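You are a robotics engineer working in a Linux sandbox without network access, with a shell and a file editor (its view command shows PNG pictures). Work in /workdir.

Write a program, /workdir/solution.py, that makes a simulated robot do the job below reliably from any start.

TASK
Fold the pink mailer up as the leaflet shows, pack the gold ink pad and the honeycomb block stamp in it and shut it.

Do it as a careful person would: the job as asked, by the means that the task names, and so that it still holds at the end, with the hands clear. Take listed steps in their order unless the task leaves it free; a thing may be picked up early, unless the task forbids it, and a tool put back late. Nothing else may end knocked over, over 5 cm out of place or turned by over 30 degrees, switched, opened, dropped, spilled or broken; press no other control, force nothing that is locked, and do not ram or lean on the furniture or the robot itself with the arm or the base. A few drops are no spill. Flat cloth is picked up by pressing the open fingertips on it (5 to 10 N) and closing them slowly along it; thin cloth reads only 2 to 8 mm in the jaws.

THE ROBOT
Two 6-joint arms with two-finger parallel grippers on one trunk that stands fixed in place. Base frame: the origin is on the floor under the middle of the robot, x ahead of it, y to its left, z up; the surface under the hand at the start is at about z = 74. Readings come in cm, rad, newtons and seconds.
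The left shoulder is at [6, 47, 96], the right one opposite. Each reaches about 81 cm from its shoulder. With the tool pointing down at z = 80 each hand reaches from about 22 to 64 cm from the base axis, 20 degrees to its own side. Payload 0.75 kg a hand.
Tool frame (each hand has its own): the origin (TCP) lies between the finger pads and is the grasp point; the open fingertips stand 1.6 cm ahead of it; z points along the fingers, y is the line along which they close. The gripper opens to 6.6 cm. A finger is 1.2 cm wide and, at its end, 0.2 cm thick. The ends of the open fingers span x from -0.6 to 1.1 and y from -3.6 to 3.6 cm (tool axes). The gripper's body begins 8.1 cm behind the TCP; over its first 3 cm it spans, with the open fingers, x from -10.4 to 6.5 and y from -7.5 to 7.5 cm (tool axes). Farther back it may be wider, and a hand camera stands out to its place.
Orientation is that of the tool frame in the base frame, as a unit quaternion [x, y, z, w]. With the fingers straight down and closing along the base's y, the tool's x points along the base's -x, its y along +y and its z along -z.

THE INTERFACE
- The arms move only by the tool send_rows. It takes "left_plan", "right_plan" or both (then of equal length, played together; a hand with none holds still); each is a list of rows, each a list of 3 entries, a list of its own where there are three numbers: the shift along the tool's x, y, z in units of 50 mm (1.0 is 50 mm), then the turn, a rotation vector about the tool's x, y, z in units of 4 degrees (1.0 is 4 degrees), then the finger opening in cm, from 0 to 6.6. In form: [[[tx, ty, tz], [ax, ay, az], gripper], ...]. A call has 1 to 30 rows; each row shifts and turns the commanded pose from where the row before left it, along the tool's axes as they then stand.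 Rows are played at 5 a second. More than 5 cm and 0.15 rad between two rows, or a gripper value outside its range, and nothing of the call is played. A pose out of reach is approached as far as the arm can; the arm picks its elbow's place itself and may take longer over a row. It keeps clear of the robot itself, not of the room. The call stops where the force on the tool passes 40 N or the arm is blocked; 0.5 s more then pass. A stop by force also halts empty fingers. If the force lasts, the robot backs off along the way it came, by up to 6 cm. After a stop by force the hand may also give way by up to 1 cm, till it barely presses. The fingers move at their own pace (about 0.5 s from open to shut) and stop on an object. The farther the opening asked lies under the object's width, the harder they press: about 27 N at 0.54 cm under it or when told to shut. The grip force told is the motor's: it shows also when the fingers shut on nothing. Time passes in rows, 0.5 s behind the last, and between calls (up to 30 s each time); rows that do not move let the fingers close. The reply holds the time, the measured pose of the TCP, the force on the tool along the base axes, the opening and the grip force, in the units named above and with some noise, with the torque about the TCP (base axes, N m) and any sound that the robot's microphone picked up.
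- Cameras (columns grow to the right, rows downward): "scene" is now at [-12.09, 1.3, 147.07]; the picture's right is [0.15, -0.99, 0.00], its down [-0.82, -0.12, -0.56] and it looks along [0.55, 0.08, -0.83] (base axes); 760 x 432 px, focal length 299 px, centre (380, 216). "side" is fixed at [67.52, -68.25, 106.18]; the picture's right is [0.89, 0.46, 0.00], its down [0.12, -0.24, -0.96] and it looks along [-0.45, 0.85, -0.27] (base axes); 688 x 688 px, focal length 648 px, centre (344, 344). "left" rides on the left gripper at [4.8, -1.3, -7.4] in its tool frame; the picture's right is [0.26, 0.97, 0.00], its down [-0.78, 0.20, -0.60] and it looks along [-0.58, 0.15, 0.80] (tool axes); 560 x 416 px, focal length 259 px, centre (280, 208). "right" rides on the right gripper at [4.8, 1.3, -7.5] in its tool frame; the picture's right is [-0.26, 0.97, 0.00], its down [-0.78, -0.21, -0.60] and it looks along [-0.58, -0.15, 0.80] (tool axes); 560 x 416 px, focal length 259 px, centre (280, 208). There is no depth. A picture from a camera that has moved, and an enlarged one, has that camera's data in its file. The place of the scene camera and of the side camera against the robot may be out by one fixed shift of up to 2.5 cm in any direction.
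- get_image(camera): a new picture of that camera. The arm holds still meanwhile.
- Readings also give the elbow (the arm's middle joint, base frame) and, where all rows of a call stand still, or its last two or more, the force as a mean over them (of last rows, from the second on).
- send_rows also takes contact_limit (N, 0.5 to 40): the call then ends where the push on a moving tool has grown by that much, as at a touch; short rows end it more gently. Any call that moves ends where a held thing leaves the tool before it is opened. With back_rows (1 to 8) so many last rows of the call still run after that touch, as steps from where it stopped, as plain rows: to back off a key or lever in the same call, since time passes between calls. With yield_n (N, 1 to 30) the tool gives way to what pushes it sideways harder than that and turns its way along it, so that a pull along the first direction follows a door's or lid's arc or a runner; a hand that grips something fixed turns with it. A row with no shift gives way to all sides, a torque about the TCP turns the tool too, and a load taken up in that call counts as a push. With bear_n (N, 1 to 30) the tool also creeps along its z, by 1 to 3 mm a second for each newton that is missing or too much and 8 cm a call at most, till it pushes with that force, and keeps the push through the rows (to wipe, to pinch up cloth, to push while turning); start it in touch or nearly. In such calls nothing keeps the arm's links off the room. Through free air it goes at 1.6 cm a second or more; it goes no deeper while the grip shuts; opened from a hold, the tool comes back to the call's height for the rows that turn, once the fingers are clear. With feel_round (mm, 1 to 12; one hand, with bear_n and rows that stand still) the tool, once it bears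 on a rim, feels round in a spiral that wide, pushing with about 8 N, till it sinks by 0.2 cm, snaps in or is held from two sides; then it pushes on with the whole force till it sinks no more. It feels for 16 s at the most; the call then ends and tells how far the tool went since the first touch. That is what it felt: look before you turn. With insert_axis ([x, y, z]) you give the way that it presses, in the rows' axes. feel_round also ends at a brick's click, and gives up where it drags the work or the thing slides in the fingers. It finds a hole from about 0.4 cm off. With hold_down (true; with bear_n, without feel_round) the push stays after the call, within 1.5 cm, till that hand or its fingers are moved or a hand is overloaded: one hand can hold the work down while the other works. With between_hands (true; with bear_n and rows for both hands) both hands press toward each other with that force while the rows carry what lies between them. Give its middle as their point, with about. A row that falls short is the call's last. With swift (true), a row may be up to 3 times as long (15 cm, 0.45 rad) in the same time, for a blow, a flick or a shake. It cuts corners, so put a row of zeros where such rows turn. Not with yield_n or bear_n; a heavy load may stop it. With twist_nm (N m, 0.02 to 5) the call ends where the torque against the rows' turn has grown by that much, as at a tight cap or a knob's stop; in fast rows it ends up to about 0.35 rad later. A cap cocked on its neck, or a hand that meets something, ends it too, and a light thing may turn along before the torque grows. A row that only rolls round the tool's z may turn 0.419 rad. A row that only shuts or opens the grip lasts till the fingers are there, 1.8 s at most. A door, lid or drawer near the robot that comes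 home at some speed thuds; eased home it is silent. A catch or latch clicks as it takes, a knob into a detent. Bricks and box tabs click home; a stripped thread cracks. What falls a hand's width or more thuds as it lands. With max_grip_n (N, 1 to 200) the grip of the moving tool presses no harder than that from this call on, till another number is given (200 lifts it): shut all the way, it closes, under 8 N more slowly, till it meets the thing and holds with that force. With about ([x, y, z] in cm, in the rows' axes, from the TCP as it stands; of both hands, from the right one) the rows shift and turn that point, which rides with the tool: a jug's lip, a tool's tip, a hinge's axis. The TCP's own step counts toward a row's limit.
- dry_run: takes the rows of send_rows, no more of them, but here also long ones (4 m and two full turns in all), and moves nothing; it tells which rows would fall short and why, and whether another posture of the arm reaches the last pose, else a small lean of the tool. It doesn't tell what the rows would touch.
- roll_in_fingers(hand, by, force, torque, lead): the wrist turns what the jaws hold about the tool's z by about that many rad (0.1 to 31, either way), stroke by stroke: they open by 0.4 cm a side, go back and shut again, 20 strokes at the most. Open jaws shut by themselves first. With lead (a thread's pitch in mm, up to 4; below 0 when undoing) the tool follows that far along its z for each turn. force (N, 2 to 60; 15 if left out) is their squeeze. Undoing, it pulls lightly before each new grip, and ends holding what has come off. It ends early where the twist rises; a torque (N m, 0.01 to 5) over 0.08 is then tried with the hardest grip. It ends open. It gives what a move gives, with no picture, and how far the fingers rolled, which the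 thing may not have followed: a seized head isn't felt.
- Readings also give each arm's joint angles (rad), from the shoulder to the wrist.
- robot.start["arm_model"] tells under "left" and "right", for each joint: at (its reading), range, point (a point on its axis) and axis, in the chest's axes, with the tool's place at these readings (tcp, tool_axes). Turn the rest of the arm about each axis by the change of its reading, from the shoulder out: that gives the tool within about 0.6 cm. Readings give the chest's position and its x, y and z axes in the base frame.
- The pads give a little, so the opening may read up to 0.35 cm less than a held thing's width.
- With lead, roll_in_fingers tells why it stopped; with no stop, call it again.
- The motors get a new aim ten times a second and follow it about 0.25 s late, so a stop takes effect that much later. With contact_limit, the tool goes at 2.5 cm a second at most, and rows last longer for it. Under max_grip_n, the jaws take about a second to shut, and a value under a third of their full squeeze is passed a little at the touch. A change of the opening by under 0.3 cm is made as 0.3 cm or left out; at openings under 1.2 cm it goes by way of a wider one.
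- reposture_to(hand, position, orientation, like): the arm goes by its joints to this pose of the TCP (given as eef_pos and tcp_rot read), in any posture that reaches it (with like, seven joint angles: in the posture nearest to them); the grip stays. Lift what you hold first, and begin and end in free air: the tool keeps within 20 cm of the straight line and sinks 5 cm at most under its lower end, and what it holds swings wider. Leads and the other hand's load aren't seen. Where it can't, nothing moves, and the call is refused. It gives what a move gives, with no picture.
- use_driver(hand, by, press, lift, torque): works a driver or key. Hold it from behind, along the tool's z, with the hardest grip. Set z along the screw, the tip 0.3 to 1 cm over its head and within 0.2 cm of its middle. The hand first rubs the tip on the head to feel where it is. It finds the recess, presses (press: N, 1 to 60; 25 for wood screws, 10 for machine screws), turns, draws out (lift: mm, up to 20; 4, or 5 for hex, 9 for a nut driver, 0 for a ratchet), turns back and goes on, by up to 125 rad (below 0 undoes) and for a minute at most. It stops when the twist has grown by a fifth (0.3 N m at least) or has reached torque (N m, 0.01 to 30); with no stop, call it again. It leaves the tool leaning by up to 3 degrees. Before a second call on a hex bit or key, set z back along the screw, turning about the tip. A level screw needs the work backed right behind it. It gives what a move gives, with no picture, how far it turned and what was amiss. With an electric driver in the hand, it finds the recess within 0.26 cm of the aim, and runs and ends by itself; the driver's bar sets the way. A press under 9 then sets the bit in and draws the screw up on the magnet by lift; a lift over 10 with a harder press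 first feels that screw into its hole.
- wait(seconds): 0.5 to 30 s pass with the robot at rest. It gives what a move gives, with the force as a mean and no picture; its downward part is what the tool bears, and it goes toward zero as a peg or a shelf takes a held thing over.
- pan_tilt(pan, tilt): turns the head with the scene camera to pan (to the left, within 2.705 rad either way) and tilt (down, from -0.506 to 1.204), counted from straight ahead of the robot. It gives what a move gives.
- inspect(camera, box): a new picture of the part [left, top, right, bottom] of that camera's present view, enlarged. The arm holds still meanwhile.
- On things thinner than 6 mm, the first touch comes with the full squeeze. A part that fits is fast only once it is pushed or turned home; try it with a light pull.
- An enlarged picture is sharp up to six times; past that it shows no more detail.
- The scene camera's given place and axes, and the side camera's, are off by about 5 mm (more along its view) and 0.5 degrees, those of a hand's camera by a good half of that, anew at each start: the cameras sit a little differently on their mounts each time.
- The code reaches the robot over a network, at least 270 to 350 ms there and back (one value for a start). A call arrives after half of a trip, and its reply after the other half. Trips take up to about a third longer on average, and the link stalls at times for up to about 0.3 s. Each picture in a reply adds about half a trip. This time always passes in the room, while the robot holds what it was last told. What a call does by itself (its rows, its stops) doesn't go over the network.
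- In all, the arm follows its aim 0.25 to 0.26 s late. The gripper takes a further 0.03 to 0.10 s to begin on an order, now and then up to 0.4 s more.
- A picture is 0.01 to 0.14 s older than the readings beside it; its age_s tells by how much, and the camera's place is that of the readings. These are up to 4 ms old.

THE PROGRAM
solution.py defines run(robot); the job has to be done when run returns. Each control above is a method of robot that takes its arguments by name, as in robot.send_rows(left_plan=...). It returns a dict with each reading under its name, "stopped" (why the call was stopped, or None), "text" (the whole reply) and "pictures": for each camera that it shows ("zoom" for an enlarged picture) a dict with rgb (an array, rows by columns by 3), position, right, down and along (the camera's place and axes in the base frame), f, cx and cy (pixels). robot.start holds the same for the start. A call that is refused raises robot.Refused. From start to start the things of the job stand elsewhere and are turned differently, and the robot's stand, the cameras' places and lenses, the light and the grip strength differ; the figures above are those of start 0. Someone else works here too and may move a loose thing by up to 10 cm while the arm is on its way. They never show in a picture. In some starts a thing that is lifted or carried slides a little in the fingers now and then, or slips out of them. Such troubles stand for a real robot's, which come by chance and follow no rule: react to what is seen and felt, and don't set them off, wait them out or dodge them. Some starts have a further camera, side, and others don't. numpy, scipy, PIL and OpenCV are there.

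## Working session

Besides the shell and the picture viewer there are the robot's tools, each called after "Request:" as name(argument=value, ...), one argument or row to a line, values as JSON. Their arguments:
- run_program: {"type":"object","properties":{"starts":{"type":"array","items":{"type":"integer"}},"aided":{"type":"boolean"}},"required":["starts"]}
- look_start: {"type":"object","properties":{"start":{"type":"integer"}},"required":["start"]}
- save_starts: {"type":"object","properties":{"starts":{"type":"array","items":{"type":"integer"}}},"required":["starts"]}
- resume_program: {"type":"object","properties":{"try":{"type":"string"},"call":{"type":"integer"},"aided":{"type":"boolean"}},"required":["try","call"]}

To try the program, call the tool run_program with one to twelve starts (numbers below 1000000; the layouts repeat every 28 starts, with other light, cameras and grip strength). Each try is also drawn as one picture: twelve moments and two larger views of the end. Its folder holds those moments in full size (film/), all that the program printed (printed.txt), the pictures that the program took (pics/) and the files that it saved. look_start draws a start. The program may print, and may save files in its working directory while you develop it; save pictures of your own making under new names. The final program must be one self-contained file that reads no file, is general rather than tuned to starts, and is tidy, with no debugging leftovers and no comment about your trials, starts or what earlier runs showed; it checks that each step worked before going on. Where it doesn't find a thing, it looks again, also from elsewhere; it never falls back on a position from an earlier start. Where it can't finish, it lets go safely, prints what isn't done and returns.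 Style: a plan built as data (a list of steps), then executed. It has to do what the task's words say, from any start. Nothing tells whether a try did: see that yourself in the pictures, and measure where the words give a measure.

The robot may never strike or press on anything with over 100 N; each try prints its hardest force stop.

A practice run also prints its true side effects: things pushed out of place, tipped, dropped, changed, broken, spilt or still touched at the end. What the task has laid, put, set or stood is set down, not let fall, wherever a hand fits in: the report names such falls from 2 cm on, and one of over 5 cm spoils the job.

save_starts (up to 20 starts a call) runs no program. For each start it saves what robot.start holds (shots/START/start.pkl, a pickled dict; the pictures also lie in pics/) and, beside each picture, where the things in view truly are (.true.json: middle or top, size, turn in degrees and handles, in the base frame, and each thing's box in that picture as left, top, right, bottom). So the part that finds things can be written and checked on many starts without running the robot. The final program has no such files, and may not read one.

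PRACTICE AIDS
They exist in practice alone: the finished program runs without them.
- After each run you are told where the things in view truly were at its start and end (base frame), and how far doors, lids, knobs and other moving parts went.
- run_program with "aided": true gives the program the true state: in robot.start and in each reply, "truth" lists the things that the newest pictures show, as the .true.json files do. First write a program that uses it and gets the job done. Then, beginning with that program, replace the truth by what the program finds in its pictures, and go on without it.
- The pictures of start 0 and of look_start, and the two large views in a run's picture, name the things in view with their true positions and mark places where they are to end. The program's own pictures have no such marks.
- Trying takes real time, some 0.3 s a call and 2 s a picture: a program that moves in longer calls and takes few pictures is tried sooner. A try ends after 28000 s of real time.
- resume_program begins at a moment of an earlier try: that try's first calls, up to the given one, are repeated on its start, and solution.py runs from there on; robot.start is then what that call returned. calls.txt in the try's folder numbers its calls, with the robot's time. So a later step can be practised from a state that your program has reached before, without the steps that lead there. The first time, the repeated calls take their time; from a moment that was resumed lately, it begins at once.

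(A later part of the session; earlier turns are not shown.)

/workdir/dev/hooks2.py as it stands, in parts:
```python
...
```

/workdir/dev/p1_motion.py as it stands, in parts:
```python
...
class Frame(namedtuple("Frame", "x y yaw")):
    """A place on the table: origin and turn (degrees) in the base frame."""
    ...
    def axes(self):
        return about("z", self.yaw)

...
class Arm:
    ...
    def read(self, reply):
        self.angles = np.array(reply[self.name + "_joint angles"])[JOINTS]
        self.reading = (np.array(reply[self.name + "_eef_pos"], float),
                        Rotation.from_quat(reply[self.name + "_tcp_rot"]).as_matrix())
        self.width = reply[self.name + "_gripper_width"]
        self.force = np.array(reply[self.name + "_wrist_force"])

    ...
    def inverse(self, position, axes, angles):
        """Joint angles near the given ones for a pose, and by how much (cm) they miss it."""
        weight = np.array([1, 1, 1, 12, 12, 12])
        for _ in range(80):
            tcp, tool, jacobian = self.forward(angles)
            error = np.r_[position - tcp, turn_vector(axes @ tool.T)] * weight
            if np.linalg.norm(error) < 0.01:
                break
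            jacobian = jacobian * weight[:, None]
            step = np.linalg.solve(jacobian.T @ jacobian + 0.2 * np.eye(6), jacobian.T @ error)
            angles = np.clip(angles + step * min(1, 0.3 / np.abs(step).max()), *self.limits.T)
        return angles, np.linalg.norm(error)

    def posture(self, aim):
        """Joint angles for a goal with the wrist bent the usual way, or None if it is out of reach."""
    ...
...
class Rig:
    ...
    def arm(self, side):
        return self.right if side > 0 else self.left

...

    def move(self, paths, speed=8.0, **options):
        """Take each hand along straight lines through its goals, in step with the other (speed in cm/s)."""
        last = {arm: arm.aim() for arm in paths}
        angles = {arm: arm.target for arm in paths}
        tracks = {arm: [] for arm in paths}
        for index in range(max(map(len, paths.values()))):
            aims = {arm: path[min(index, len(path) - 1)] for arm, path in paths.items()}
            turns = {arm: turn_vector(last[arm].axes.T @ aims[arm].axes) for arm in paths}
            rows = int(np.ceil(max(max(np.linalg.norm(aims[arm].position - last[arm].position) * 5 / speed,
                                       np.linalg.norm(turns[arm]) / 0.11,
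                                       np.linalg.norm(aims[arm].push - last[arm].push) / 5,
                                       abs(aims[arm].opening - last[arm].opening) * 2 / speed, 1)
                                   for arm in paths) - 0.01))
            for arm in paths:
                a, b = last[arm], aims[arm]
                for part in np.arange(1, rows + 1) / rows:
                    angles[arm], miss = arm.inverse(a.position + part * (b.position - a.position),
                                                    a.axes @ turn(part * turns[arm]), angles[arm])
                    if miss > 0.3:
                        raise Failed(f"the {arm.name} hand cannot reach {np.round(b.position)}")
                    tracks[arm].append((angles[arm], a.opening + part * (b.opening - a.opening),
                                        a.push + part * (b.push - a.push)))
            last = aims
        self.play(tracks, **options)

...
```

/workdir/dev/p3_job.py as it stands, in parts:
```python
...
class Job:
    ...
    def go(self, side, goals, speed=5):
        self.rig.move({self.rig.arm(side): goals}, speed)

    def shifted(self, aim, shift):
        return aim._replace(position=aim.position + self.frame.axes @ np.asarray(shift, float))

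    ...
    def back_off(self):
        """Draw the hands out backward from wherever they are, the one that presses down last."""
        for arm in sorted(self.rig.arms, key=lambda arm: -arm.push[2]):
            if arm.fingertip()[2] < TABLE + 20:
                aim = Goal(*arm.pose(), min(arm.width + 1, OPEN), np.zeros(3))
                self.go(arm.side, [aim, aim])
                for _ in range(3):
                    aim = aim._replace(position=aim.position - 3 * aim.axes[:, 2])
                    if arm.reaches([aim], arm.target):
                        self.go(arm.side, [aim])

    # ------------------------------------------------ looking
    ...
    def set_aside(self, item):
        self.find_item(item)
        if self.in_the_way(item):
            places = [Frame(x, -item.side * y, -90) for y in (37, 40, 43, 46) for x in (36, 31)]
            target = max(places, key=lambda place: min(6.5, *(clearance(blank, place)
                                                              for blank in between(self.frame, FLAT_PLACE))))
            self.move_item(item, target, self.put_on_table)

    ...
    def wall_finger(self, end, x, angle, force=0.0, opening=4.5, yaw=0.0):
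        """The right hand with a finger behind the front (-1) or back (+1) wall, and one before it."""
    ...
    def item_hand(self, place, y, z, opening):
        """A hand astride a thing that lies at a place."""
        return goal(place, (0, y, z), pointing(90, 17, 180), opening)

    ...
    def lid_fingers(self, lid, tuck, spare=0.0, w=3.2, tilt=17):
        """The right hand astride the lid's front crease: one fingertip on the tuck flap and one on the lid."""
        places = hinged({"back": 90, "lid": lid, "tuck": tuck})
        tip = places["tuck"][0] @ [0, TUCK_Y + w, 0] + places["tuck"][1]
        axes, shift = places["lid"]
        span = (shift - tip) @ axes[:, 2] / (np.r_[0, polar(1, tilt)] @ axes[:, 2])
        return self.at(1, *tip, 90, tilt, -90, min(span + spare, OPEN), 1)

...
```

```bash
s=s.replace('''    def fold_tuck(self):
''','''    def fold_tuck(self):
        self.hold_front_wall(-1)
''').replace('''self.tuck_fingers(62, 2.5, 15)], 6)
''','''self.tuck_fingers(62, 2.5, 15)], 6)
        self.let_go(-1, 2)
''')
s=s.replace('''        start = self.wing_finger(side, -25)
        outside = start._replace(position=start.position + self.frame.axes @ [5 * side, -1, 0])
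        self.rig.swing({self.rig.arm(side): outside})
''','''        self.hold_front_wall(-side)
        start = self.wing_finger(side, -25)
        self.rig.swing({self.rig.arm(side): self.shifted(start, (5 * side, -1, 0))})
''').replace('''180, 72, 0, OPEN, 1)], 8)
''','''180, 72, 0, OPEN, 1)], 8)
        self.let_go(-side, 2)
''')
s=s.replace('''        self.rig.swing({self.rig.left: self.backstop(2, 9, x=16)})
''','''        self.approach(lambda: {self.rig.left: self.backstop(2, 9, x=16)})
''').replace('''(71, 109))]}, 3)

''','''(71, 109))]}, 3)
        self.press_lid()

''')
open('p3_job.py','w').write(s)

s=open('p1_motion.py').read()
s=s.replace('''    def pose(self):
''','''    def reaches(self, goals, angles=None):
        """Whether the arm can go through these goals in one posture."""
        angles = self.posture(goals[0]) if angles is None else angles
        if angles is None:
            return False
        for aim in goals:
            angles, miss = self.inverse(aim.position, aim.axes, angles)
            if miss > 0.05:
                return False
        return True

    def pose(self):
''')
open('p1_motion.py','w').write(s)

s=open('p2_vision.py').read()
s=s.replace('''# as it was told, what it showed, and the number of the place where the blank lay.
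View = namedtuple("View", "arm angles camera sighting place")''','''# as it was told, and what it showed.
View = namedtuple("View", "arm angles camera sighting")''')
s=cut(s,'def calibrate(',None,'''def calibrate(arms, views, rough):
    """Set the arms' joint offsets and camera mounts. Gives the scene camera's error, the blank's place and the misfit."""
    doubt = np.r_[np.tile(np.r_[np.radians([1.5, 0.7, 0.7, 3, 2, 3]), [0.3] * 3, [0.005] * 3], 2),
                  [1.5] * 3, [0.009] * 3, 3, 3, 5]

    def unpack(guess):
        values = guess * doubt
        return dict(zip(arms, values[:24].reshape(2, 2, 6))), values[24:30], Frame(*(values[30:] + rough))

    def misfits(guess):
        errors, scene, frame = unpack(guess)
        cameras = [hand_camera(v.arm, v.angles, v.camera, *errors[v.arm]) if v.arm
                   else v.camera.moved(scene, v.camera.position) for v in views]
        return np.concatenate([misfit(v.sighting, camera, frame)[::2] for v, camera in zip(views, cameras)] + [1.5 * guess])

    fit = least_squares(misfits, np.zeros(len(doubt)), loss="soft_l1", max_nfev=25, ftol=1e-4)
    errors, scene, frame = unpack(fit.x)
    for arm in arms:
        arm.target = arm.target + errors[arm][0] - arm.offset
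        arm.offset, arm.mount = errors[arm]
    return scene, frame, np.median(np.abs(fit.fun))
''')
open('p2_vision.py','w').write(s)

s=open('p2b_shape.py').read()
s=cut(s,'    def fit(',None,'''    def search(self, frame, folds):
        """The best place on a coarse grid round a given one."""
        edges = visible_edges(self.camera, frame, folds, 10 * self.scale)
        places = [Frame(*place) for place in frame + np.mgrid[-10.5:11:1.5, -10.5:11:1.5, -24:25:6].reshape(3, -1).T]
        return max(places, key=lambda place: self.agreement(edges, place, 10))

    def refine(self, frame, folds, unknown, loose):
        frame = self.place(frame, folds, (10, 5))
        for blur in (3, 1.5):
            for name in unknown:
                folds = self.best(frame, folds, fold_choices(name, unknown), 3)
            for name in loose:
                folds = self.best(frame, folds, [{name: folds[name] + blur * step} for step in range(-4, 5)], blur, 6)
            frame = self.place(frame, folds, (blur,))
        edges = visible_edges(self.camera, frame, folds, 2 * self.scale)
        return frame, folds, self.agreement(edges, frame, 2) / (edges.outline_weight.sum() + 1)

    def fit(self, frame, folds, unknown, loose):
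        """The place, the folds and the quality of the fit. Unknown folds may have any angle, loose ones a near one."""
        near, elsewhere = self.refine(frame, folds, unknown, loose), self.search(frame, folds)
        if apart(elsewhere, near[0]) > 2.5:
            far = self.refine(elsewhere, folds, unknown, loose)
            if far[2] > near[2] + 0.05:
                return far
        return near


def fold_choices(name, unknown):
    """The angles that a flap may rest at, together with the flaps that hang on it."""
    if name[0] == "outer":
        return [{name: outer, ("top", name[1]): top, ("inner", name[1]): inner} for outer in range(0, 91, 6)
                for top, inner in ((0, 0), (15, 3), (30, 15), (45, 45), (55, 55))] + [locked_side(name[1])]
    if name[0] in ("top", "inner"):
        return [{}]
    if name == "lid":
        return [{name: angle, "tuck": tuck} for angle in range(0, 91, 3) for tuck in (57, 90)]
    if (f"{name} ear", 1) in unknown:
        return [{name: angle, (f"{name} ear", 1): ear} for angle in range(0, 91, 4) for ear in (5, 22, 40)]
    return [{name: angle} for angle in range(0, 115, 3)]


def locked_side(side):
    return {("outer", side): 90, ("top", side): 81, ("inner", side): 99}


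def is_locked(folds, side):
    return folds["inner", side] > 94


def springy_flaps(folds):
    """The flaps that have been folded and may since have moved a little."""
    def free(name):
        if isinstance(name, str):
            return True
        return name[0] == "wing" or name[0] not in ("top", "inner") and not is_locked(folds, name[1])

    return [name for name in FLAPS if folds[name] > 5 and free(name)]
''')
open('p2b_shape.py','w').write(s)
s=open('p3_job.py').read()
i=s.index('def apart'); k=s.index('def square(')
t=s[i:k]; open('p3_job.py','w').write(s[:i]+s[k:])
s=open('p1_motion.py').read()
open('p1_motion.py','w').write(s.replace('# Where a hand is to be',t+'# Where a hand is to be'))
E
cat > p4_plan.py <<'E'


# ---------------------------------------------------------------- the plan

# What a step is called, what it does, how to tell that it is done, the folds that it should leave,
# how often it may be tried, and whether the job can go on without it.
Step = namedtuple("Step", "name action done folds tries optional", defaults=({}, 3, False))


def make_plan(job):
    """The steps in the order of the leaflet."""
    def folded(name, angle):
        return lambda: job.folds[name] >= angle

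    def at_place(place, tolerance):
        return lambda: apart(job.frame, place) < tolerance

    def lift(end, hold):
        return Step(f"lift the {WALLS[end]} wall", partial(job.lift_wall, end, hold), folded(WALLS[end], 25),
                    {WALLS[end]: 43, (EARS[end], 1): 30}, 4)

    def crease(end, hold, least, rest):
        return Step(f"crease the {WALLS[end]} wall", partial(job.crease_wall, end, hold), folded(WALLS[end], least),
                    {WALLS[end]: rest, (EARS[end], 1): 10})

    def slide(place, action):
        return Step(f"slide the mailer to x = {place.x:.0f}", action, at_place(place, 1.5), {}, 3, True)

    def raise_side(side):
        return Step(f"raise the {SIDES[side]} side", partial(job.raise_side, side), folded(("outer", side), 25),
                    {("outer", side): 44, ("top", side): 13, ("inner", side): 3}, 4)

    def roll_side(side):
        return Step(f"roll the {SIDES[side]} side over and lock it", partial(job.roll_side, side),
                    lambda: is_locked(job.folds, side), {**locked_side(side), "back": 88, "front": 88})

    return [
        Step("calibrate arms and cameras", job.calibrate_hands, lambda: job.calibrated),
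        *[Step(f"move the {item.name} out of the way", partial(job.set_aside, item),
               lambda item=item: not job.in_the_way(item), {}, 4) for item in (PAD, STAMP)],
        slide(FLAT_PLACE, job.square_blank),
        lift(1, HOLD_AT_FRONT),
        slide(HALF_WAY, partial(job.slide, HALF_WAY, HOLD_AT_FRONT)),
        crease(1, HOLD_ASLANT, 55, 63),
        slide(WORK_PLACE, partial(job.slide, WORK_PLACE, HOLD_AT_BACK)),
        lift(-1, HOLD_AT_BACK),
        crease(-1, HOLD_AT_BACK, 60, 73),
        *[Step(f"fold the {SIDES[side]} {EARS[end]} in", partial(job.fold_ear, side, end), folded((EARS[end], side), 55),
               {(EARS[end], side): 75}) for side in (1, -1) for end in (1, -1)],
        Step("stand the long walls up", job.nudge_walls, lambda: job.folds["back"] + job.folds["front"] >= 136,
             {"back": 63, "front": 73}, 1, True),
        raise_side(1),
        roll_side(1),
        Step("fold the left ears further in", job.spread_ears,
             lambda: min(job.folds[ear, -1] for ear in EARS.values()) >= 80, {(ear, -1): 90 for ear in EARS.values()}, 2, True),
        raise_side(-1),
        roll_side(-1),
        *[Step(f"pack the {item.name}", partial(job.pack, item), lambda item=item: item in job.packed, {}, 4)
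          for item in (PAD, STAMP)],
        slide(CLOSING_PLACE, partial(job.slide_box, CLOSING_PLACE)),
        Step("fold the tuck flap", job.fold_tuck, folded("tuck", 42), {"tuck": 56}),
        *[Step(f"fold the {SIDES[side]} wing", partial(job.fold_wing, side), folded(("wing", side), 82),
               {("wing", side): 95}) for side in (1, -1)],
        Step("shut the lid", job.shut_lid, folded("lid", 85), {"lid": 90, "tuck": 90}),
    ]


def attempt(job, step):
    """Try a step once, take the hands away and look at what has come of it."""
    try:
        step.action()
    except (Failed, job.robot.Refused) as trouble:
        print(f"Could not {step.name}: {trouble}")
        job.back_off()
    job.park()
    if job.calibrated:
        job.look(step.folds)


def execute(job, plan):
    """Work through the plan. Gives the steps that are left undone."""
    for number, step in enumerate(plan):
        try:
            for _ in range(step.tries):
                if not step.done():
                    attempt(job, step)
        except (Failed, job.robot.Refused) as trouble:
            print(f"Cannot go on: {trouble}")
            return plan[number:]
        if not step.done() and not step.optional:
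            return plan[number:]
    return []


def run(robot):
    job = Job(robot)
    undone = execute(job, make_plan(job))
    if undone:
        print("Not done: " + "; ".join(step.name for step in undone))
    else:
        print("The mailer is folded, packed and shut.")
E
sed -i 's/^from collections import namedtuple/from collections import namedtuple\nfrom functools import partial/' p1_motion.py
sed -i 's/^WALLS = {-1: "front", 1: "back"}/SIDES = {-1: "left", 1: "right"}\nWALLS = {-1: "front", 1: "back"}/' p3_job.py
cat > hooks2.py <<'E'


# ---------------------------------------------------------------- dev hooks
import pickle, base64, zlib, traceback, sys, time
np.set_printoptions(precision=2, suppress=True, linewidth=200)
KEY={'front wall':'front','back wall':'back','lid':'lid','tuck flap':'tuck'}
for _s,_n in ((-1,'left'),(1,'right')):
    for _k,_v in {'front ear':'front ear','back ear':'back ear','outer wall':'outer','wall top':'top','inner wall':'inner','lid wing':'wing'}.items(): KEY[_n+' '+_k]=(_v,_s)
N=lambda k:{'front':'F','back':'B'}.get(k,k) if isinstance(k,str) else 'LR'[k[1]>0]+k[0].replace('back ear','be').replace('front ear','fe').replace('outer','out').replace('inner','in')
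LOG=open('dev.txt','w'); _print=print; BRIEF=[]
def print(*a): _print(*a,file=LOG); LOG.flush()
class Spy:
    def __init__(s,robot,calls): s._r=robot; s.start=robot.start; s.Refused=robot.Refused; s.calls=calls; s.truth={}; s.fresh=set(); s.note(robot.start); s.job=None
    def note(s,r):
        if r.get('truth'): s.fresh=set()
        for t in r.get('truth') or []: s.truth[t['name']]=t; s.fresh.add(t['name'])
    def __getattr__(s,n):
        f=getattr(s._r,n)
        def call(**k):
            r=f(**k); s.calls+=1; s.note(r)
            if n=='send_rows':
                known=('t:','chest','head','stops so')+tuple(h+k for h in ('left_','right_') for k in ('eef','tcp','wrist','gripper','joint','elbow'))+('left joints allow','right joints allow')
                extra=[l for l in r['text'].split('\n') if not l.startswith(known) and 'joints allow' not in l and 'mean force' not in l]
                if extra: print('  ![%d]'%s.calls,' / '.join(extra)[:260])
            return r
        return call
def tframe(j):
    T=j.robot.truth; m=T['pink mailer']; yaw=m['yaw']
    ps={'left outer wall':(-9.32,0),'right outer wall':(9.32,0),'front wall':(0,-5.9),'back wall':(0,5.9)}
    A=[(ps[k],T['pink mailer '+k]['pivot'][:2]) for k in ps if 'pink mailer '+k in j.robot.fresh]+[((0,0),m['centre'][:2])]
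    a=np.array([x[0] for x in A],float); b=np.array([x[1] for x in A])
    if len(A)>2:
        a0,b0=a-a.mean(0),b-b.mean(0); y=np.degrees(np.arctan2((a0[:,0]*b0[:,1]-a0[:,1]*b0[:,0]).sum(),(a0*b0).sum())); yaw=np.clip(y,yaw-.5,yaw+.5)
    return Frame(*(b-a@about('z',yaw)[:2,:2].T).mean(0),yaw)
def tfolds(j): return {KEY[n[12:]]:t['now'] for n,t in j.robot.truth.items() if n[12:] in KEY and 'now' in t and n in j.robot.fresh}
SHOWN={}
def st(j,tag='',arms=(),finger=0):
    R=j.robot; m=R.truth.get('pink mailer')
    h=' '.join('%s=%d'%(N(k),round(v)) for k,v in tfolds(j).items() if abs(v-SHOWN.get(k,0))>=1.5 and not SHOWN.update({k:v}))
    s=' '.join('%s%s e%s F%s w%.2f'%(a.name[0],np.round(j.frame.local(a.fingertip(finger*a.side)),1),np.round(j.frame.axes.T@(a.pose()[0]-a.aim().position),1),np.round(j.frame.axes.T@a.force).astype(int),a.width) for a in arms)
    print('  %d %s |'%(R.calls,tag),h,'|',m and '%s %s %s %d t%d'%(*m['centre'],m['yaw'],m['tilt']),s)
_move=Rig.move
def move(rig,paths,*a,**k):
    f=sys._getframe(1)
    while f.f_code.co_name in('go','follow','carry'): f=f.f_back
    try: _move(rig,paths,*a,**k)
    finally:
        if rig.robot.job.frame is not None and f.f_code.co_name!='rise': st(rig.robot.job,f.f_code.co_name,list(paths))
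Rig.move=move
_fit=Shape.fit; LAST={}
def fit(S,frame,folds,unknown,loose):
    t=time.time(); r=_fit(S,frame,folds,unknown,loose); LAST.update(q=r[2],t=time.time()-t,prior=(tuple(frame),dict(folds),unknown,loose),cam=tuple(S.camera)); return r
Shape.fit=fit
_scene=Job.scene
def scene(j,corners):
    r=_scene(j,corners); LAST['rgb']=r[0].rgb; return r
Job.scene=scene
_look=Job.look
def look(j,expected=None,settled=False):
    try: return _look(j,expected,settled)
    finally:
        T=tfolds(j); e=np.subtract(j.frame,tframe(j)) if T else np.zeros(3)
        if getattr(j,'tied',None) is None: j.tied=e; print(' tied',e)
        bad=' '.join('%s %d/%d'%(N(k),j.folds[k],v) for k,v in T.items() if abs(j.folds[k]-v)>5)
        print(' LOOK%s %d q%.2f'%('.' if settled else '',j.robot.calls,LAST['q']),np.round(j.frame,1),'err',np.round(e-j.tied,1),' '.join('%s=%d'%(N(k),j.folds[k]) for k in (expected or {})),'MISFIT '+bad if bad else '')
        if not settled or expected or apart(e,j.tied)>0.5:
            pickle.dump(dict(jpg=cv2.imencode('.png',LAST['rgb'])[1],cam=LAST['cam'],prior=LAST['prior'],frame=tuple(np.add(tframe(j),j.tied)) if T else tuple(j.frame),folds={**j.folds,**T},fresh=set(T)),open('ob_%04d.pkl'%j.robot.calls,'wb'))
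Job.look=look
_match=match_item
def match_item(item,rgb,camera,centre,reach,floor=0.0):
    p,q=_match(item,rgb,camera,centre,reach,floor); t=JOB.robot.truth.get(item.name)
    print(' ITEM',JOB.robot.calls,item.name[:5],'q%.2f'%q,np.round(p,1),'floor %.1f'%floor,t and ('true',t['centre'],t['yaw'],t['tilt'],item.name in JOB.robot.fresh)); return p,q
def plain(o):
    if isinstance(o,Item): return ('@item',o.name)
    if isinstance(o,tuple) and hasattr(o,'_fields'): return ('@nt',type(o).__name__,[plain(x) for x in o])
    if isinstance(o,(list,set)): return type(o)(plain(x) for x in o)
    if isinstance(o,dict): return {plain(k):plain(x) for k,x in o.items()}
    return o
def unplain(o):
    if isinstance(o,tuple) and len(o) and isinstance(o[0],str):
        if o[0]=='@item': return PAD if o[1]==PAD.name else STAMP
        if o[0]=='@nt': return globals()[o[1]](*[unplain(x) for x in o[2]])
    if isinstance(o,(list,set)): return type(o)(unplain(x) for x in o)
    if isinstance(o,dict): return {unplain(k):unplain(x) for k,x in o.items()}
    return o
def save(j,name):
    d=dict(calls=j.robot.calls,step=name,truth=j.robot.truth,start={k:v for k,v in j.robot.start.items() if k not in('pictures','truth')},
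           job=plain({k:v for k,v in vars(j).items() if k not in('robot','rig')}),arms=[dict(vars(a)) for a in j.rig.arms])
    pickle.dump(d,open('st_%d.pkl'%j.robot.calls,'wb'))
_attempt=attempt
def attempt(job,step):
    save(job,step.name); print('STEP',job.robot.calls,step.name)
    if BRIEF and BRIEF[-1][0]==step.name: BRIEF[-1][1]+=1
    else: BRIEF.append([step.name,1])
    _attempt(job,step)
    if not step.done(): print('NOT DONE',step.name)
def snap(j,q=(0,0,4),half=16,cam='scene'):
    c=j.overview if cam=='scene' else j.side_cam; p=j.frame.world(q); u,v=c.project(p); hw=half*c.f/((p-c.position)@c.axes[:,2]); W,H=2*c.centre; hh=hw*H/W
    j.robot.inspect(camera=cam,box=[max(0,int(u-hw)),max(0,int(v-hh)),min(int(W),int(u+hw)),min(int(H),int(v+hh))])
UNTIL=None; experiment=None
def run(robot):
    global JOB
    d=pickle.loads(zlib.decompress(base64.b64decode(STATE))) if STATE else None
    R=Spy(robot,d['calls'] if d else 0)
    if d: R.start=d['start']; R.truth={**d['truth'],**R.truth}
    JOB=j=Job(R); R.job=j
    if d:
        for a,v in zip(j.rig.arms,d['arms']): vars(a).update(v)
        vars(j).update(unplain(d['job']))
    elif 'side' in robot.start['pictures']: j.side_cam=Camera.of(robot.start['pictures']['side'])
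    plan=make_plan(j); names=[s.name for s in plan]
    plan=plan[names.index(d['step']) if d else 0:names.index(UNTIL)+1 if UNTIL else None]
    try:
        left=experiment(j) if experiment else execute(j,plan)
        _print('UNDONE: '+left[0].name if left else 'ALL DONE','| repeated:',[b for b in BRIEF if b[1]>1])
    except Exception: _print(traceback.format_exc()[-700:]); print(traceback.format_exc())
E
cat > build.sh <<'E'
#!/bin/bash
# build.sh [extra.py|-] [RUNDIR/st_N.pkl]   (dev build)   |   build.sh final
cd /workdir/dev
P="p1_motion.py p2_vision.py p2b_shape.py p2c_items.py p3_job.py p4_plan.py"
if [ "$1" = final ]; then cat $P > ../solution.py; python3 -m py_compile ../solution.py; exit; fi
X=$1; [ "$X" = - ] && X=
cat $P hooks2.py $X > ../solution.py
if [ -n "$2" ]; then python3 -c "
import zlib,base64,pickle,sys
b=open('/workdir/runs/$2','rb').read(); print('STATE=%r'%base64.b64encode(zlib.compress(b)).decode()); d=pickle.loads(b); print('resume at call',d['calls'],d['step'],file=sys.stderr)" >> ../solution.py; else echo "STATE=None" >> ../solution.py; fi
python3 -m py_compile ../solution.py
E
cat > mock.py <<'E'
# offline smoke test: perfect kinematic robot, perception stubbed.  mock.py [dx dy dyaw]
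import sys,pickle,os
for f in "p1_motion.py p2_vision.py p2b_shape.py p2c_items.py p3_job.py p4_plan.py".split(): exec(compile(open('/workdir/dev/'+f).read(),f,'exec'))
class R:
    start=pickle.load(open('/workdir/shots/3/start.pkl','rb'))
    class Refused(Exception): pass
def trial(off,pad,stamp,blank):
    j=Job(R); out=[]
    def play(tracks,carrying=False,**o):
        for a,t in tracks.items():
            a.target,a.opening,a.push=t[-1]; a.angles=a.target; a.width=a.opening
    j.rig.play=play; j.rig.pause=lambda *a:None; j.holds=lambda it:True
    j.frame=Frame(*blank); j.calibrated=True; j.park(); L={PAD:Frame(*pad),STAMP:Frame(*stamp)}
    def look(e=None,settled=False):
        j.folds.update(e or {})
        if j.frame in (FLAT_PLACE,HALF_WAY,WORK_PLACE,CLOSING_PLACE): j.frame=Frame(*np.add(j.frame,off)); j.offd=True
        return 0
    j.look=look
    def find(it): j.lying[it]=j.lying.get(it,L[it]); return j.lying[it]
    j.find_item=find; j.spot_item=lambda it,c,r,f=0: c if isinstance(c,Frame) else Frame(c[0],c[1],-90)
    for s in make_plan(j)[1:]:
        try: s.action(); j.park()
        except Failed as e: out.append('%s: %s'%(s.name,e)); j.back_off(); j.park()
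        look(s.folds)
    return out
if __name__=='__main__':
    import json
    for k,off in enumerate([(0,0,0),(2,0,5),(-2,0,-5),(2,2,-5),(-2,-2,5),(0,2,5),(0,-2,-5)]*int(sys.argv[1])):
        T={t['name']:(*t['centre'][:2],t.get('yaw')) for t in json.load(open('/workdir/shots/%d/pics/000_scene.true.json'%k))['things'] if 'centre' in t}
        f=lambda t:(t[0],t[1],t[2]%180-180)
        print(k,off,trial(np.add(off,1e-6),f(T[PAD.name]),f(T[STAMP.name]),T['pink mailer']),flush=True)
E
./build.sh; time python3 mock.py 4
```

```text
0 (0, 0, 0) []
1 (2, 0, 5) []
2 (-2, 0, -5) ['crease the front wall: the right hand cannot reach [32. -8. 80.]']
3 (2, 2, -5) ['shut the lid: the right hand cannot reach [44.  1. 99.]']
4 (-2, -2, 5) []
5 (0, 2, 5) []
6 (0, -2, -5) []
7 (0, 0, 0) []
8 (2, 0, 5) []
9 (-2, 0, -5) ['crease the front wall: the right hand cannot reach [32. -8. 80.]']
10 (2, 2, -5) ['shut the lid: the right hand cannot reach [44.  1. 99.]']
11 (-2, -2, 5) []
12 (0, 2, 5) []
13 (0, -2, -5) []
14 (0, 0, 0) []
15 (2, 0, 5) []
16 (-2, 0, -5) ['crease the front wall: the right hand cannot reach [32. -8. 80.]']
17 (2, 2, -5) ['shut the lid: the right hand cannot reach [44.  1. 99.]']
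18 (-2, -2, 5) []
19 (0, 2, 5) []
20 (0, -2, -5) []
21 (0, 0, 0) []
22 (2, 0, 5) []
23 (-2, 0, -5) ['crease the front wall: the right hand cannot reach [32. -8. 80.]']Traceback (most recent call last):
  File "p3_job.py", line 522, in move_item
    put(item, target)
    ~~~^^^^^^^^^^^^^^
  File "p3_job.py", line 531, in put_on_table
    self.release(item, place, 0.2, 0)
    ~~~~~~~~~~~~^^^^^^^^^^^^^^^^^^^^^
  File "p3_job.py", line 515, in release
    self.go(item.side, [self.item_hand(place, y - 0.3, 3, gap), self.item_hand(place, y - 1.3, 9, gap)], 5)
    ~~~~~~~^^^^^^^^^^^^^^^^^^^^^^^^^^^^^^^^^^^^^^^^^^^^^^^^^^^^^^^^^^^^^^^^^^^^^^^^^^^^^^^^^^^^^^^^^^^^^^^^
  File "p3_job.py", line 76, in go
    self.rig.move({self.rig.arm(side): goals}, speed)
    ~~~~~~~~~~~~~^^^^^^^^^^^^^^^^^^^^^^^^^^^^^^^^^^^^
  File "p1_motion.py", line 257, in move
    raise Failed(f"the {arm.name} hand cannot reach {np.round(b.position)}")
Failed: the left hand cannot reach [29. 46. 85.]

During handling of the above exception, another exception occurred:

Traceback (most recent call last):
  File "/workdir/dev/mock.py", line 22, in trial
    try: s.action(); j.park()
         ~~~~~~~~^^
  File "p3_job.py", line 216, in set_aside
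    self.move_item(item, target, self.put_on_table)
    ~~~~~~~~~~~~~~^^^^^^^^^^^^^^^^^^^^^^^^^^^^^^^^^
  File "p3_job.py", line 525, in move_item
    self.rise([self.rig.arm(item.side)], 11)
    ~~~~~~~~~^^^^^^^^^^^^^^^^^^^^^^^^^^^^^^^
  File "p3_job.py", line 67, in rise
    self.rig.move(paths, 12)
    ~~~~~~~~~~~~~^^^^^^^^^^^
  File "p1_motion.py", line 257, in move
    raise Failed(f"the {arm.name} hand cannot reach {np.round(b.position)}")
Failed: the left hand cannot reach [31. 46. 85.]

During handling of the above exception, another exception occurred:

Traceback (most recent call last):
  File "/workdir/dev/mock.py", line 31, in <module>
    print(k,off,trial(np.add(off,1e-6),f(T[PAD.name]),f(T[STAMP.name]),T['pink mailer']),flush=True)
                ~~~~~^^^^^^^^^^^^^^^^^^^^^^^^^^^^^^^^^^^^^^^^^^^^^^^^^^^^^^^^^^^^^^^^^^^
  File "/workdir/dev/mock.py", line 23, in trial
    except Failed as e: out.append('%s: %s'%(s.name,e)); j.back_off(); j.park()
                                                                       ~~~~~~^^
  File "p3_job.py", line 71, in park
    self.rise(arms, height)
    ~~~~~~~~~^^^^^^^^^^^^^^
  File "p3_job.py", line 67, in rise
    self.rig.move(paths, 12)
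    ~~~~~~~~~~~~~^^^^^^^^^^^
  File "p1_motion.py", line 257, in move
    raise Failed(f"the {arm.name} hand cannot reach {np.round(b.position)}")
Failed: the left hand cannot reach [31. 46. 88.]

real	0m36.435s
user	0m36.323s
sys	0m0.110s
```

```bash
cd /workdir/dev; python3 - <<'E'
s=open('p1_motion.py').read()
s=s.replace('''"""Joint angles near the given ones for a pose, and by how much (cm) they miss it."""''','''"""Joint angles near the given ones for a pose, and how far they miss it (cm; a rad counts as 2 cm)."""''')
s=s.replace("        return angles, np.linalg.norm(error)\n","        return angles, max(np.linalg.norm(error[:3]), np.linalg.norm(error[3:]) / 6)\n")
s=s.replace("def move(self, paths, speed=8.0, **options):","def move(self, paths, speed=8.0, slack=0.3, **options):").replace("if miss > 0.3:","if miss > slack:")
open('p1_motion.py','w').write(s)
s=open('p3_job.py').read()
s=s.replace("        self.rig.move(paths, 12)\n","        self.rig.move(paths, 12, slack=np.inf)\n")
s=s.replace("for y in (37, 40, 43, 46) for x in (36, 31)]","for y in (37, 40, 43, 46) for x in (36, 40)]")
s=s.replace('''                self.go(arm.side, [aim, aim])
                for _ in range(3):
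                    aim = aim._replace(position=aim.position - 3 * aim.axes[:, 2])
                    if arm.reaches([aim], arm.target):
                        self.go(arm.side, [aim])
''','''                self.rig.move({arm: [aim, aim, aim._replace(position=aim.position - 9 * aim.axes[:, 2])]}, 5, slack=np.inf)
''')
s=s.replace('''def reaches''','def reaches')
open('p3_job.py','w').write(s)
s=open('p1_motion.py').read()
s=s.replace('''    def reaches(self, goals, angles=None):''','''    def reaches(self, goals):''').replace("angles = self.posture(goals[0]) if angles is None else angles","angles = self.posture(goals[0])")
open('p1_motion.py','w').write(s)
E
./build.sh; time python3 mock.py 4 2>&1 | grep -v '\[\]'
```

```text
2 (-2, 0, -5) ['crease the front wall: the right hand cannot reach [32. -8. 80.]']
3 (2, 2, -5) ['shut the lid: the right hand cannot reach [44.  1. 99.]']
9 (-2, 0, -5) ['crease the front wall: the right hand cannot reach [32. -8. 80.]']
10 (2, 2, -5) ['shut the lid: the right hand cannot reach [44.  1. 99.]']
16 (-2, 0, -5) ['crease the front wall: the right hand cannot reach [32. -8. 80.]']
17 (2, 2, -5) ['shut the lid: the right hand cannot reach [44.  1. 99.]']
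23 (-2, 0, -5) ['crease the front wall: the right hand cannot reach [32. -8. 80.]']
24 (2, 2, -5) ['move the gold ink pad out of the way: the gold ink pad is out of reach', 'shut the lid: the right hand cannot reach [44.  1. 99.]']
real	0m47.954s
user	0m47.080s
sys	0m0.099s
```

```bash
cd /workdir/dev; cat > c3.py <<'E'
exec(open('mock.py').read().split("if __name__")[0])
np.set_printoptions(precision=1,suppress=True,linewidth=200)
j=Job(R); a=j.rig.right; print(np.degrees(a.limits.T))
for fr in [(41,0,-90),(39,0,-95),(41,0,-87)]:
    j.frame=Frame(*fr); q=a.posture(j.wall_finger(-1,7.2,40))
    for st in ((65,3),(86,4,0.7),(86,4,0.7,26),(100,6,1,18),(110,8,1.8,8),(130,10,4.5),(144,11,5.3)):
        g=j.wall_finger(-1,7.2,*st); q,m=a.inverse(g.position,g.axes,q); print(fr,st,np.degrees(q),round(m,2))
for fr in [(36,0,-90),(38,2,-95),(35,0,-90)]:
    j.frame=Frame(*fr); s=j.lid_fingers(0,55,4,tilt=20); q=a.posture(j.shifted(s,(16,0,3)))
    for g in (j.shifted(s,(0,0,2.5)),s): q,m=a.inverse(g.position,g.axes,q); print(fr,g.position,np.degrees(q),round(m,2))
a=j.rig.left
for p in [(36,46),(33,45),(30,40),(27,36),(53,38),(58,30)]:
    print(p,[ (y,[a.posture(j.item_hand(Frame(*p,y),0,z,0)) is not None for z in (0.7,4,10)].count(True)) for y in range(-180,180,30)])
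E
python3 c3.py
```

```text
[[-171.6 -100.6    5.4 -171.6 -101.6 -171.6]
 [ 171.6   66.6  174.6  171.6  122.6  171.6]]
(41, 0, -90) (65, 3) [ 38.9  33.2 114.5  98.4  38.3   9.9] 0.0
(41, 0, -90) (86, 4, 0.7) [ 38.1  33.7 115.4  99.4  39.   34.7] 0.0
(41, 0, -90) (86, 4, 0.7, 26) [ 48.4  29.6 125.5 153.8  28.7   8.4] 0.0
(41, 0, -90) (100, 6, 1, 18) [ 43.1  31.4 121.6 131.4  30.5  27.4] 0.0
(41, 0, -90) (110, 8, 1.8, 8) [ 38.1  34.3 115.4 108.1  35.1  41.1] 0.0
(41, 0, -90) (130, 10, 4.5) [ 33.5  39.8 105.3  90.5  41.1  53.7] 0.0
(41, 0, -90) (144, 11, 5.3) [ 32.6  42.2 102.7  89.4  41.6  56.6] 0.0
(39, 0, -95) (65, 3) [ 43.9  30.6 120.7 113.5  34.5   1.8] 0.0
(39, 0, -95) (86, 4, 0.7) [ 43.1  31.1 121.8 114.8  35.4  26.4] 0.0
(39, 0, -95) (86, 4, 0.7, 26) [ 55.3  28.4 128.8 171.6  29.3  -2.3] 0.42
(39, 0, -95) (100, 6, 1, 18) [ 49.2  29.5 126.3 151.   29.7  16.3] 0.0
(39, 0, -95) (110, 8, 1.8, 8) [ 43.1  31.7 121.7 125.2  32.6  31.2] 0.0
(39, 0, -95) (130, 10, 4.5) [ 37.2  36.5 113.4 104.4  37.1  45.3] 0.0
(39, 0, -95) (144, 11, 5.3) [ 36.   38.8 111.2 103.2  37.7  47.9] 0.0
(41, 0, -87) (65, 3) [ 37.5  34.1 112.6  93.   40.6  12. ] 0.0
(41, 0, -87) (86, 4, 0.7) [ 36.6  34.6 113.4  93.8  41.2  36.9] 0.0
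(41, 0, -87) (86, 4, 0.7, 26) [ 46.1  29.9 124.8 145.1  29.5  12.9] 0.0
(41, 0, -87) (100, 6, 1, 18) [ 41.1  31.9 120.2 123.6  31.8  31.3] 0.0
(41, 0, -87) (110, 8, 1.8, 8) [ 36.6  35.1 113.4 101.9  37.1  44.1] 0.0
(41, 0, -87) (130, 10, 4.5) [ 32.6  41.  102.5  85.6  43.5  56. ] 0.0
(41, 0, -87) (144, 11, 5.3) [31.7 43.4 99.7 84.6 44.  59. ] 0.0
(36, 0, -90) [41.9  0.  98.8] [ 58.3  45.8  34.7 -16.9  88.7 -33. ] 0.0
(36, 0, -90) [41.9  0.  96.3] [ 58.3  44.6  41.7 -17.1  83.1 -31.3] 0.0
(38, 2, -95) [43.9  1.5 98.8] [ 57.7  52.7  22.6 -17.4  94.2 -30.3] 1.28
(38, 2, -95) [43.9  1.5 96.3] [ 57.7  54.6  23.3 -17.6  91.9 -29.6] 0.51
(35, 0, -90) [40.9  0.  98.8] [ 59.2  43.6  38.8 -17.1  87.2 -31.6] 0.0
(35, 0, -90) [40.9  0.  96.3] [ 59.2  42.8  45.1 -17.3  82.  -30. ] 0.0
(36, 46) [(-180, 3), (-150, 3), (-120, 3), (-90, 1), (-60, 3), (-30, 3), (0, 3), (30, 3), (60, 3), (90, 3), (120, 3), (150, 3)]
(33, 45) [(-180, 3), (-150, 3), (-120, 3), (-90, 3), (-60, 3), (-30, 3), (0, 3), (30, 3), (60, 3), (90, 3), (120, 3), (150, 3)]
(30, 40) [(-180, 3), (-150, 3), (-120, 3), (-90, 3), (-60, 3), (-30, 3), (0, 3), (30, 3), (60, 3), (90, 3), (120, 3), (150, 3)]
(27, 36) [(-180, 3), (-150, 3), (-120, 1), (-90, 3), (-60, 3), (-30, 3), (0, 3), (30, 3), (60, 3), (90, 3), (120, 3), (150, 3)]
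(53, 38) [(-180, 3), (-150, 3), (-120, 3), (-90, 3), (-60, 3), (-30, 3), (0, 3), (30, 3), (60, 3), (90, 3), (120, 3), (150, 3)]
(58, 30) [(-180, 3), (-150, 3), (-120, 3), (-90, 3), (-60, 3), (-30, 3), (0, 3), (30, 2), (60, 0), (90, 0), (120, 2), (150, 3)]
```

```bash
cd /workdir/dev; sed -i 's/slack=0.3/slack=0.6/' p1_motion.py; sed -i 's/^CLOSING_PLACE = .*/CLOSING_PLACE = Frame(35.5, -2.0, -90.0)  # the right hand reaches over the open lid here/; s/Frame(x, -item.side \* y, -90) for y in (37/Frame(x, -item.side * y, -90 - 15 * item.side) for y in (37/' p3_job.py; ./build.sh; python3 mock.py 4 2>&1 | grep -v '\[\]'
```

```text
6 (0, -2, -5) ['shut the lid: the left hand cannot reach [44. -1. 79.]']
13 (0, -2, -5) ['shut the lid: the left hand cannot reach [44. -1. 79.]']
20 (0, -2, -5) ['shut the lid: the left hand cannot reach [44. -1. 79.]']
27 (0, -2, -5) ['shut the lid: the left hand cannot reach [44. -1. 79.]']
```

Request:
run_program(
  starts=[3,19],
  aided=true,
)

```text
start 3: the program ran to its end; ended at 861 s after 572 calls; force stops 0; side effects: none; picture: runs/058_start3/film.png
truly, at the start (base frame, cm): pink mailer middle [29.5, 0.7, 74.1], turned -120.0 degrees; gold ink pad middle [39.5, 32.0, 74.9], turned 152.0 degrees; pink mailer inside top [29.8, 0.5, 74.3], turned -120.0 degrees; honeycomb block stamp middle [36.8, -35.5, 74.9], turned -96.0 degrees; pink mailer right lid wing middle [39.8, -17.2, 74.1], turned to 0.0 degrees (shut 90.0, open 0.0); pink mailer right back ear middle [31.4, -13.8, 74.1], turned to 0.0 degrees (shut 90.0, open 0.0); pink mailer lid middle [44.9, -8.1, 74.1], turned to -0.0 degrees (shut 90.0, open 0.0); pink mailer left front ear middle [27.6, 15.2, 74.1], turned to -0.0 degrees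 (shut 90.0, open 0.0); pink mailer left outer wall middle [35.6, 11.5, 74.1], turned to -0.0 degrees (shut 90.0, open 0.0); pink mailer left wall top middle [37.3, 14.4, 74.1], turned to 0.0 degrees (shut 90.0, open 0.0); pink mailer back wall middle [37.3, -3.7, 74.1], turned to -0.0 degrees (shut 90.0, open 0.0); pink mailer left inner wall middle [39.0, 17.3, 74.1], turned to 0.0 degrees (shut 90.0, open 0.0); pink mailer tuck flap middle [52.2, -12.3, 74.1], turned to -0.0 degrees (shut 90.0, open 0.0); pink mailer right outer wall middle [23.3, -10.1, 74.1], turned to -0.0 degrees (shut 90.0, open 0.0); pink mailer right wall top middle [21.7, -13.0, 74.1], turned to 0.0 degrees (shut 90.0, open 0.0); pink mailer right inner wall middle [20.0, -15.9, 74.1], turned to 0.0 degrees (shut 90.0, open 0.0)
truly, at the end (base frame, cm): pink mailer middle [33.2, -2.1, 79.6], turned -89.0 degrees; gold ink pad middle [35.9, 36.7, 74.9], turned 105.0 degrees; pink mailer inside top [33.5, -2.1, 79.3], turned -89.0 degrees; honeycomb block stamp middle [36.8, -35.5, 74.9], turned -96.0 degrees; pink mailer left inner wall middle [33.2, 17.0, 79.7], turned to 0.7 degrees (shut 90.0, open 0.0); pink mailer right wall top middle [38.1, -15.2, 81.6], turned to 30.5 degrees (shut 90.0, open 0.0); pink mailer right front ear middle [34.8, -11.7, 84.7], turned to 76.5 degrees (shut 90.0, open 0.0); pink mailer left wall top middle [33.1, 13.7, 79.6], turned to 0.9 degrees (shut 90.0, open 0.0); pink mailer right outer wall middle [35.6, -13.3, 80.5], turned to 52.1 degrees (shut 90.0, open 0.0); pink mailer right inner wall middle [39.6, -12.5, 82.3], turned to 72.1 degrees (shut 90.0, open 0.0); pink mailer left front ear middle [34.4, 8.1, 84.9], turned to 61.3 degrees (shut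 90.0, open 0.0); pink mailer left outer wall middle [33.1, 10.3, 79.6], turned to 0.9 degrees (shut 90.0, open 0.0); pink mailer right back ear middle [38.5, -11.8, 76.8], turned to 72.7 degrees (shut 90.0, open 0.0); pink mailer left back ear middle [38.3, 8.3, 76.5], turned to 57.7 degrees (shut 90.0, open 0.0); pink mailer front wall middle [33.2, -2.1, 86.8], turned to 76.1 degrees (shut 90.0, open 0.0); pink mailer right lid wing middle [47.7, -12.4, 74.4], turned to -4.0 degrees (shut 90.0, open 0.0)
truly, parts that move: pink mailer right lid wing turns from 90 (shut) to 0 (open) degrees: 0 at the start, -23.1 to 0.9 on the way, -4 at the end; pink mailer right back ear turns from 90 (shut) to 0 (open) degrees: 0 at the start, -14.4 to 140.7 on the way, 72.7 at the end; pink mailer lid turns from 90 (shut) to 0 (open) degrees: -0 at the start, -6.5 to 0.8 on the way, 0.1 at the end; pink mailer left front ear turns from 90 (shut) to 0 (open) degrees: -0 at the start, -4.9 to 149.4 on the way, 61.3 at the end; pink mailer left outer wall turns from 90 (shut) to 0 (open) degrees: -0 at the start, -0 to 3 on the way, 0.9 at the end; pink mailer left wall top turns from 90 (shut) to 0 (open) degrees: 0 at the start, 0 to 0.9 on the way, 0.9 at the end; pink mailer back wall turns from 90 (shut) to 0 (open) degrees: -0 at the start, -0 to 132.6 on the way, 79.2 at the end; pink mailer left inner wall turns from 90 (shut) to 0 (open) degrees: 0 at the start, 0 to 0.7 on the way, 0.7 at the end
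UNDONE: roll the right side over and lock it | repeated: [['slide the mailer to x = 27', 2], ['slide the mailer to x = 39', 2], ['raise the right side', 2]]

start 19: the program ran to its end; ended at 1163 s after 741 calls; force stops 0; side effects: none; picture: runs/058_start19/film.png
truly, at the start (base frame, cm): pink mailer middle [30.8, 8.0, 74.1], turned -105.0 degrees; gold ink pad middle [47.1, 34.5, 74.9], turned 77.0 degrees; pink mailer inside top [31.2, 7.9, 74.3], turned -105.0 degrees; honeycomb block stamp middle [37.5, -25.7, 74.9], turned 162.0 degrees; pink mailer right outer wall middle [27.6, -4.0, 74.1], turned to -0.0 degrees (shut 90.0, open 0.0); pink mailer right wall top middle [26.7, -7.2, 74.1], turned to 0.0 degrees (shut 90.0, open 0.0); pink mailer right inner wall middle [25.8, -10.5, 74.1], turned to 0.0 degrees (shut 90.0, open 0.0); pink mailer right back ear middle [36.3, -5.5, 74.1], turned to 0.0 degrees (shut 90.0, open 0.0); pink mailer left wall top middle [34.9, 23.2, 74.1], turned to 0.0 degrees (shut 90.0, open 0.0); pink mailer left inner wall middle [35.8, 26.4, 74.1], turned to 0.0 degrees (shut 90.0, open 0.0); pink mailer left outer wall middle [34.1, 20.0, 74.1], turned to -0.0 degrees (shut 90.0, open 0.0); pink mailer right front ear middle [19.3, -0.9, 74.1], turned to -0.0 degrees (shut 90.0, open 0.0); pink mailer left front ear middle [25.3, 21.5, 74.1], turned to -0.0 degrees (shut 90.0, open 0.0); pink mailer left back ear middle [42.4, 16.9, 74.1], turned to 0.0 degrees (shut 90.0, open 0.0); pink mailer back wall middle [39.5, 5.6, 74.1], turned to -0.0 degrees (shut 90.0, open 0.0); pink mailer front wall middle [22.2, 10.3, 74.1], turned to 0.0 degrees (shut 90.0, open 0.0)
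truly, at the end (base frame, cm): pink mailer middle [39.2, -9.8, 74.1], turned -82.0 degrees; gold ink pad middle [47.4, 34.4, 74.9], turned 73.0 degrees; pink mailer inside top [39.6, -9.8, 74.3], turned -82.0 degrees; honeycomb block stamp middle [35.4, -36.4, 74.9], turned -105.0 degrees; pink mailer right inner wall middle [41.6, -26.2, 80.7], turned to 1.9 degrees (shut 90.0, open 0.0); pink mailer right wall top middle [41.3, -23.9, 78.3], turned to 3.2 degrees (shut 90.0, open 0.0); pink mailer right front ear middle [35.5, -20.8, 77.8], turned to 60.2 degrees (shut 90.0, open 0.0); pink mailer right outer wall middle [40.9, -21.4, 76.1], turned to 40.3 degrees (shut 90.0, open 0.0); pink mailer right back ear middle [46.0, -18.6, 78.0], turned to 74.2 degrees (shut 90.0, open 0.0); pink mailer front wall middle [32.0, -10.9, 76.8], turned to 62.2 degrees (shut 90.0, open 0.0); pink mailer right lid wing middle [53.4, -18.3, 83.9], turned to -7.3 degrees (shut 90.0, open 0.0); pink mailer left inner wall middle [36.4, 9.1, 74.2], turned to -0.0 degrees (shut 90.0, open 0.0); pink mailer lid middle [51.6, -8.0, 84.0], turned to -0.7 degrees (shut 90.0, open 0.0); pink mailer back wall middle [46.7, -8.7, 76.7], turned to 56.2 degrees (shut 90.0, open 0.0); pink mailer left wall top middle [36.9, 5.8, 74.2], turned to -0.0 degrees (shut 90.0, open 0.0); pink mailer tuck flap middle [56.3, -7.3, 90.9], turned to -0.0 degrees (shut 90.0, open 0.0)
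truly, parts that move: pink mailer right outer wall turns from 90 (shut) to 0 (open) degrees: -0 at the start, -0 to 97 on the way, 40.3 at the end; pink mailer right wall top turns from 90 (shut) to 0 (open) degrees: 0 at the start, 0 to 14.8 on the way, 3.2 at the end; pink mailer right inner wall turns from 90 (shut) to 0 (open) degrees: 0 at the start, 0 to 12.1 on the way, 1.9 at the end; pink mailer right back ear turns from 90 (shut) to 0 (open) degrees: 0 at the start, -14.5 to 143.8 on the way, 74.2 at the end; pink mailer left wall top turns from 90 (shut) to 0 (open) degrees: 0 at the start, 0 to 0 on the way, -0 at the end; pink mailer left inner wall turns from 90 (shut) to 0 (open) degrees: 0 at the start, 0 to 0 on the way, -0 at the end; pink mailer left outer wall turns from 90 (shut) to 0 (open) degrees: -0 at the start, -0 to 0.7 on the way, 0 at the end; pink mailer right front ear turns from 90 (shut) to 0 (open) degrees: -0 at the start, -19 to 148.4 on the way, 60.2 at the end
UNDONE: raise the left side | repeated: [['slide the mailer to x = 27', 2], ['slide the mailer to x = 39', 3], ['roll the right side over and lock it', 2], ['fold the left ears further in', 2], ['raise the left side', 4]]
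```

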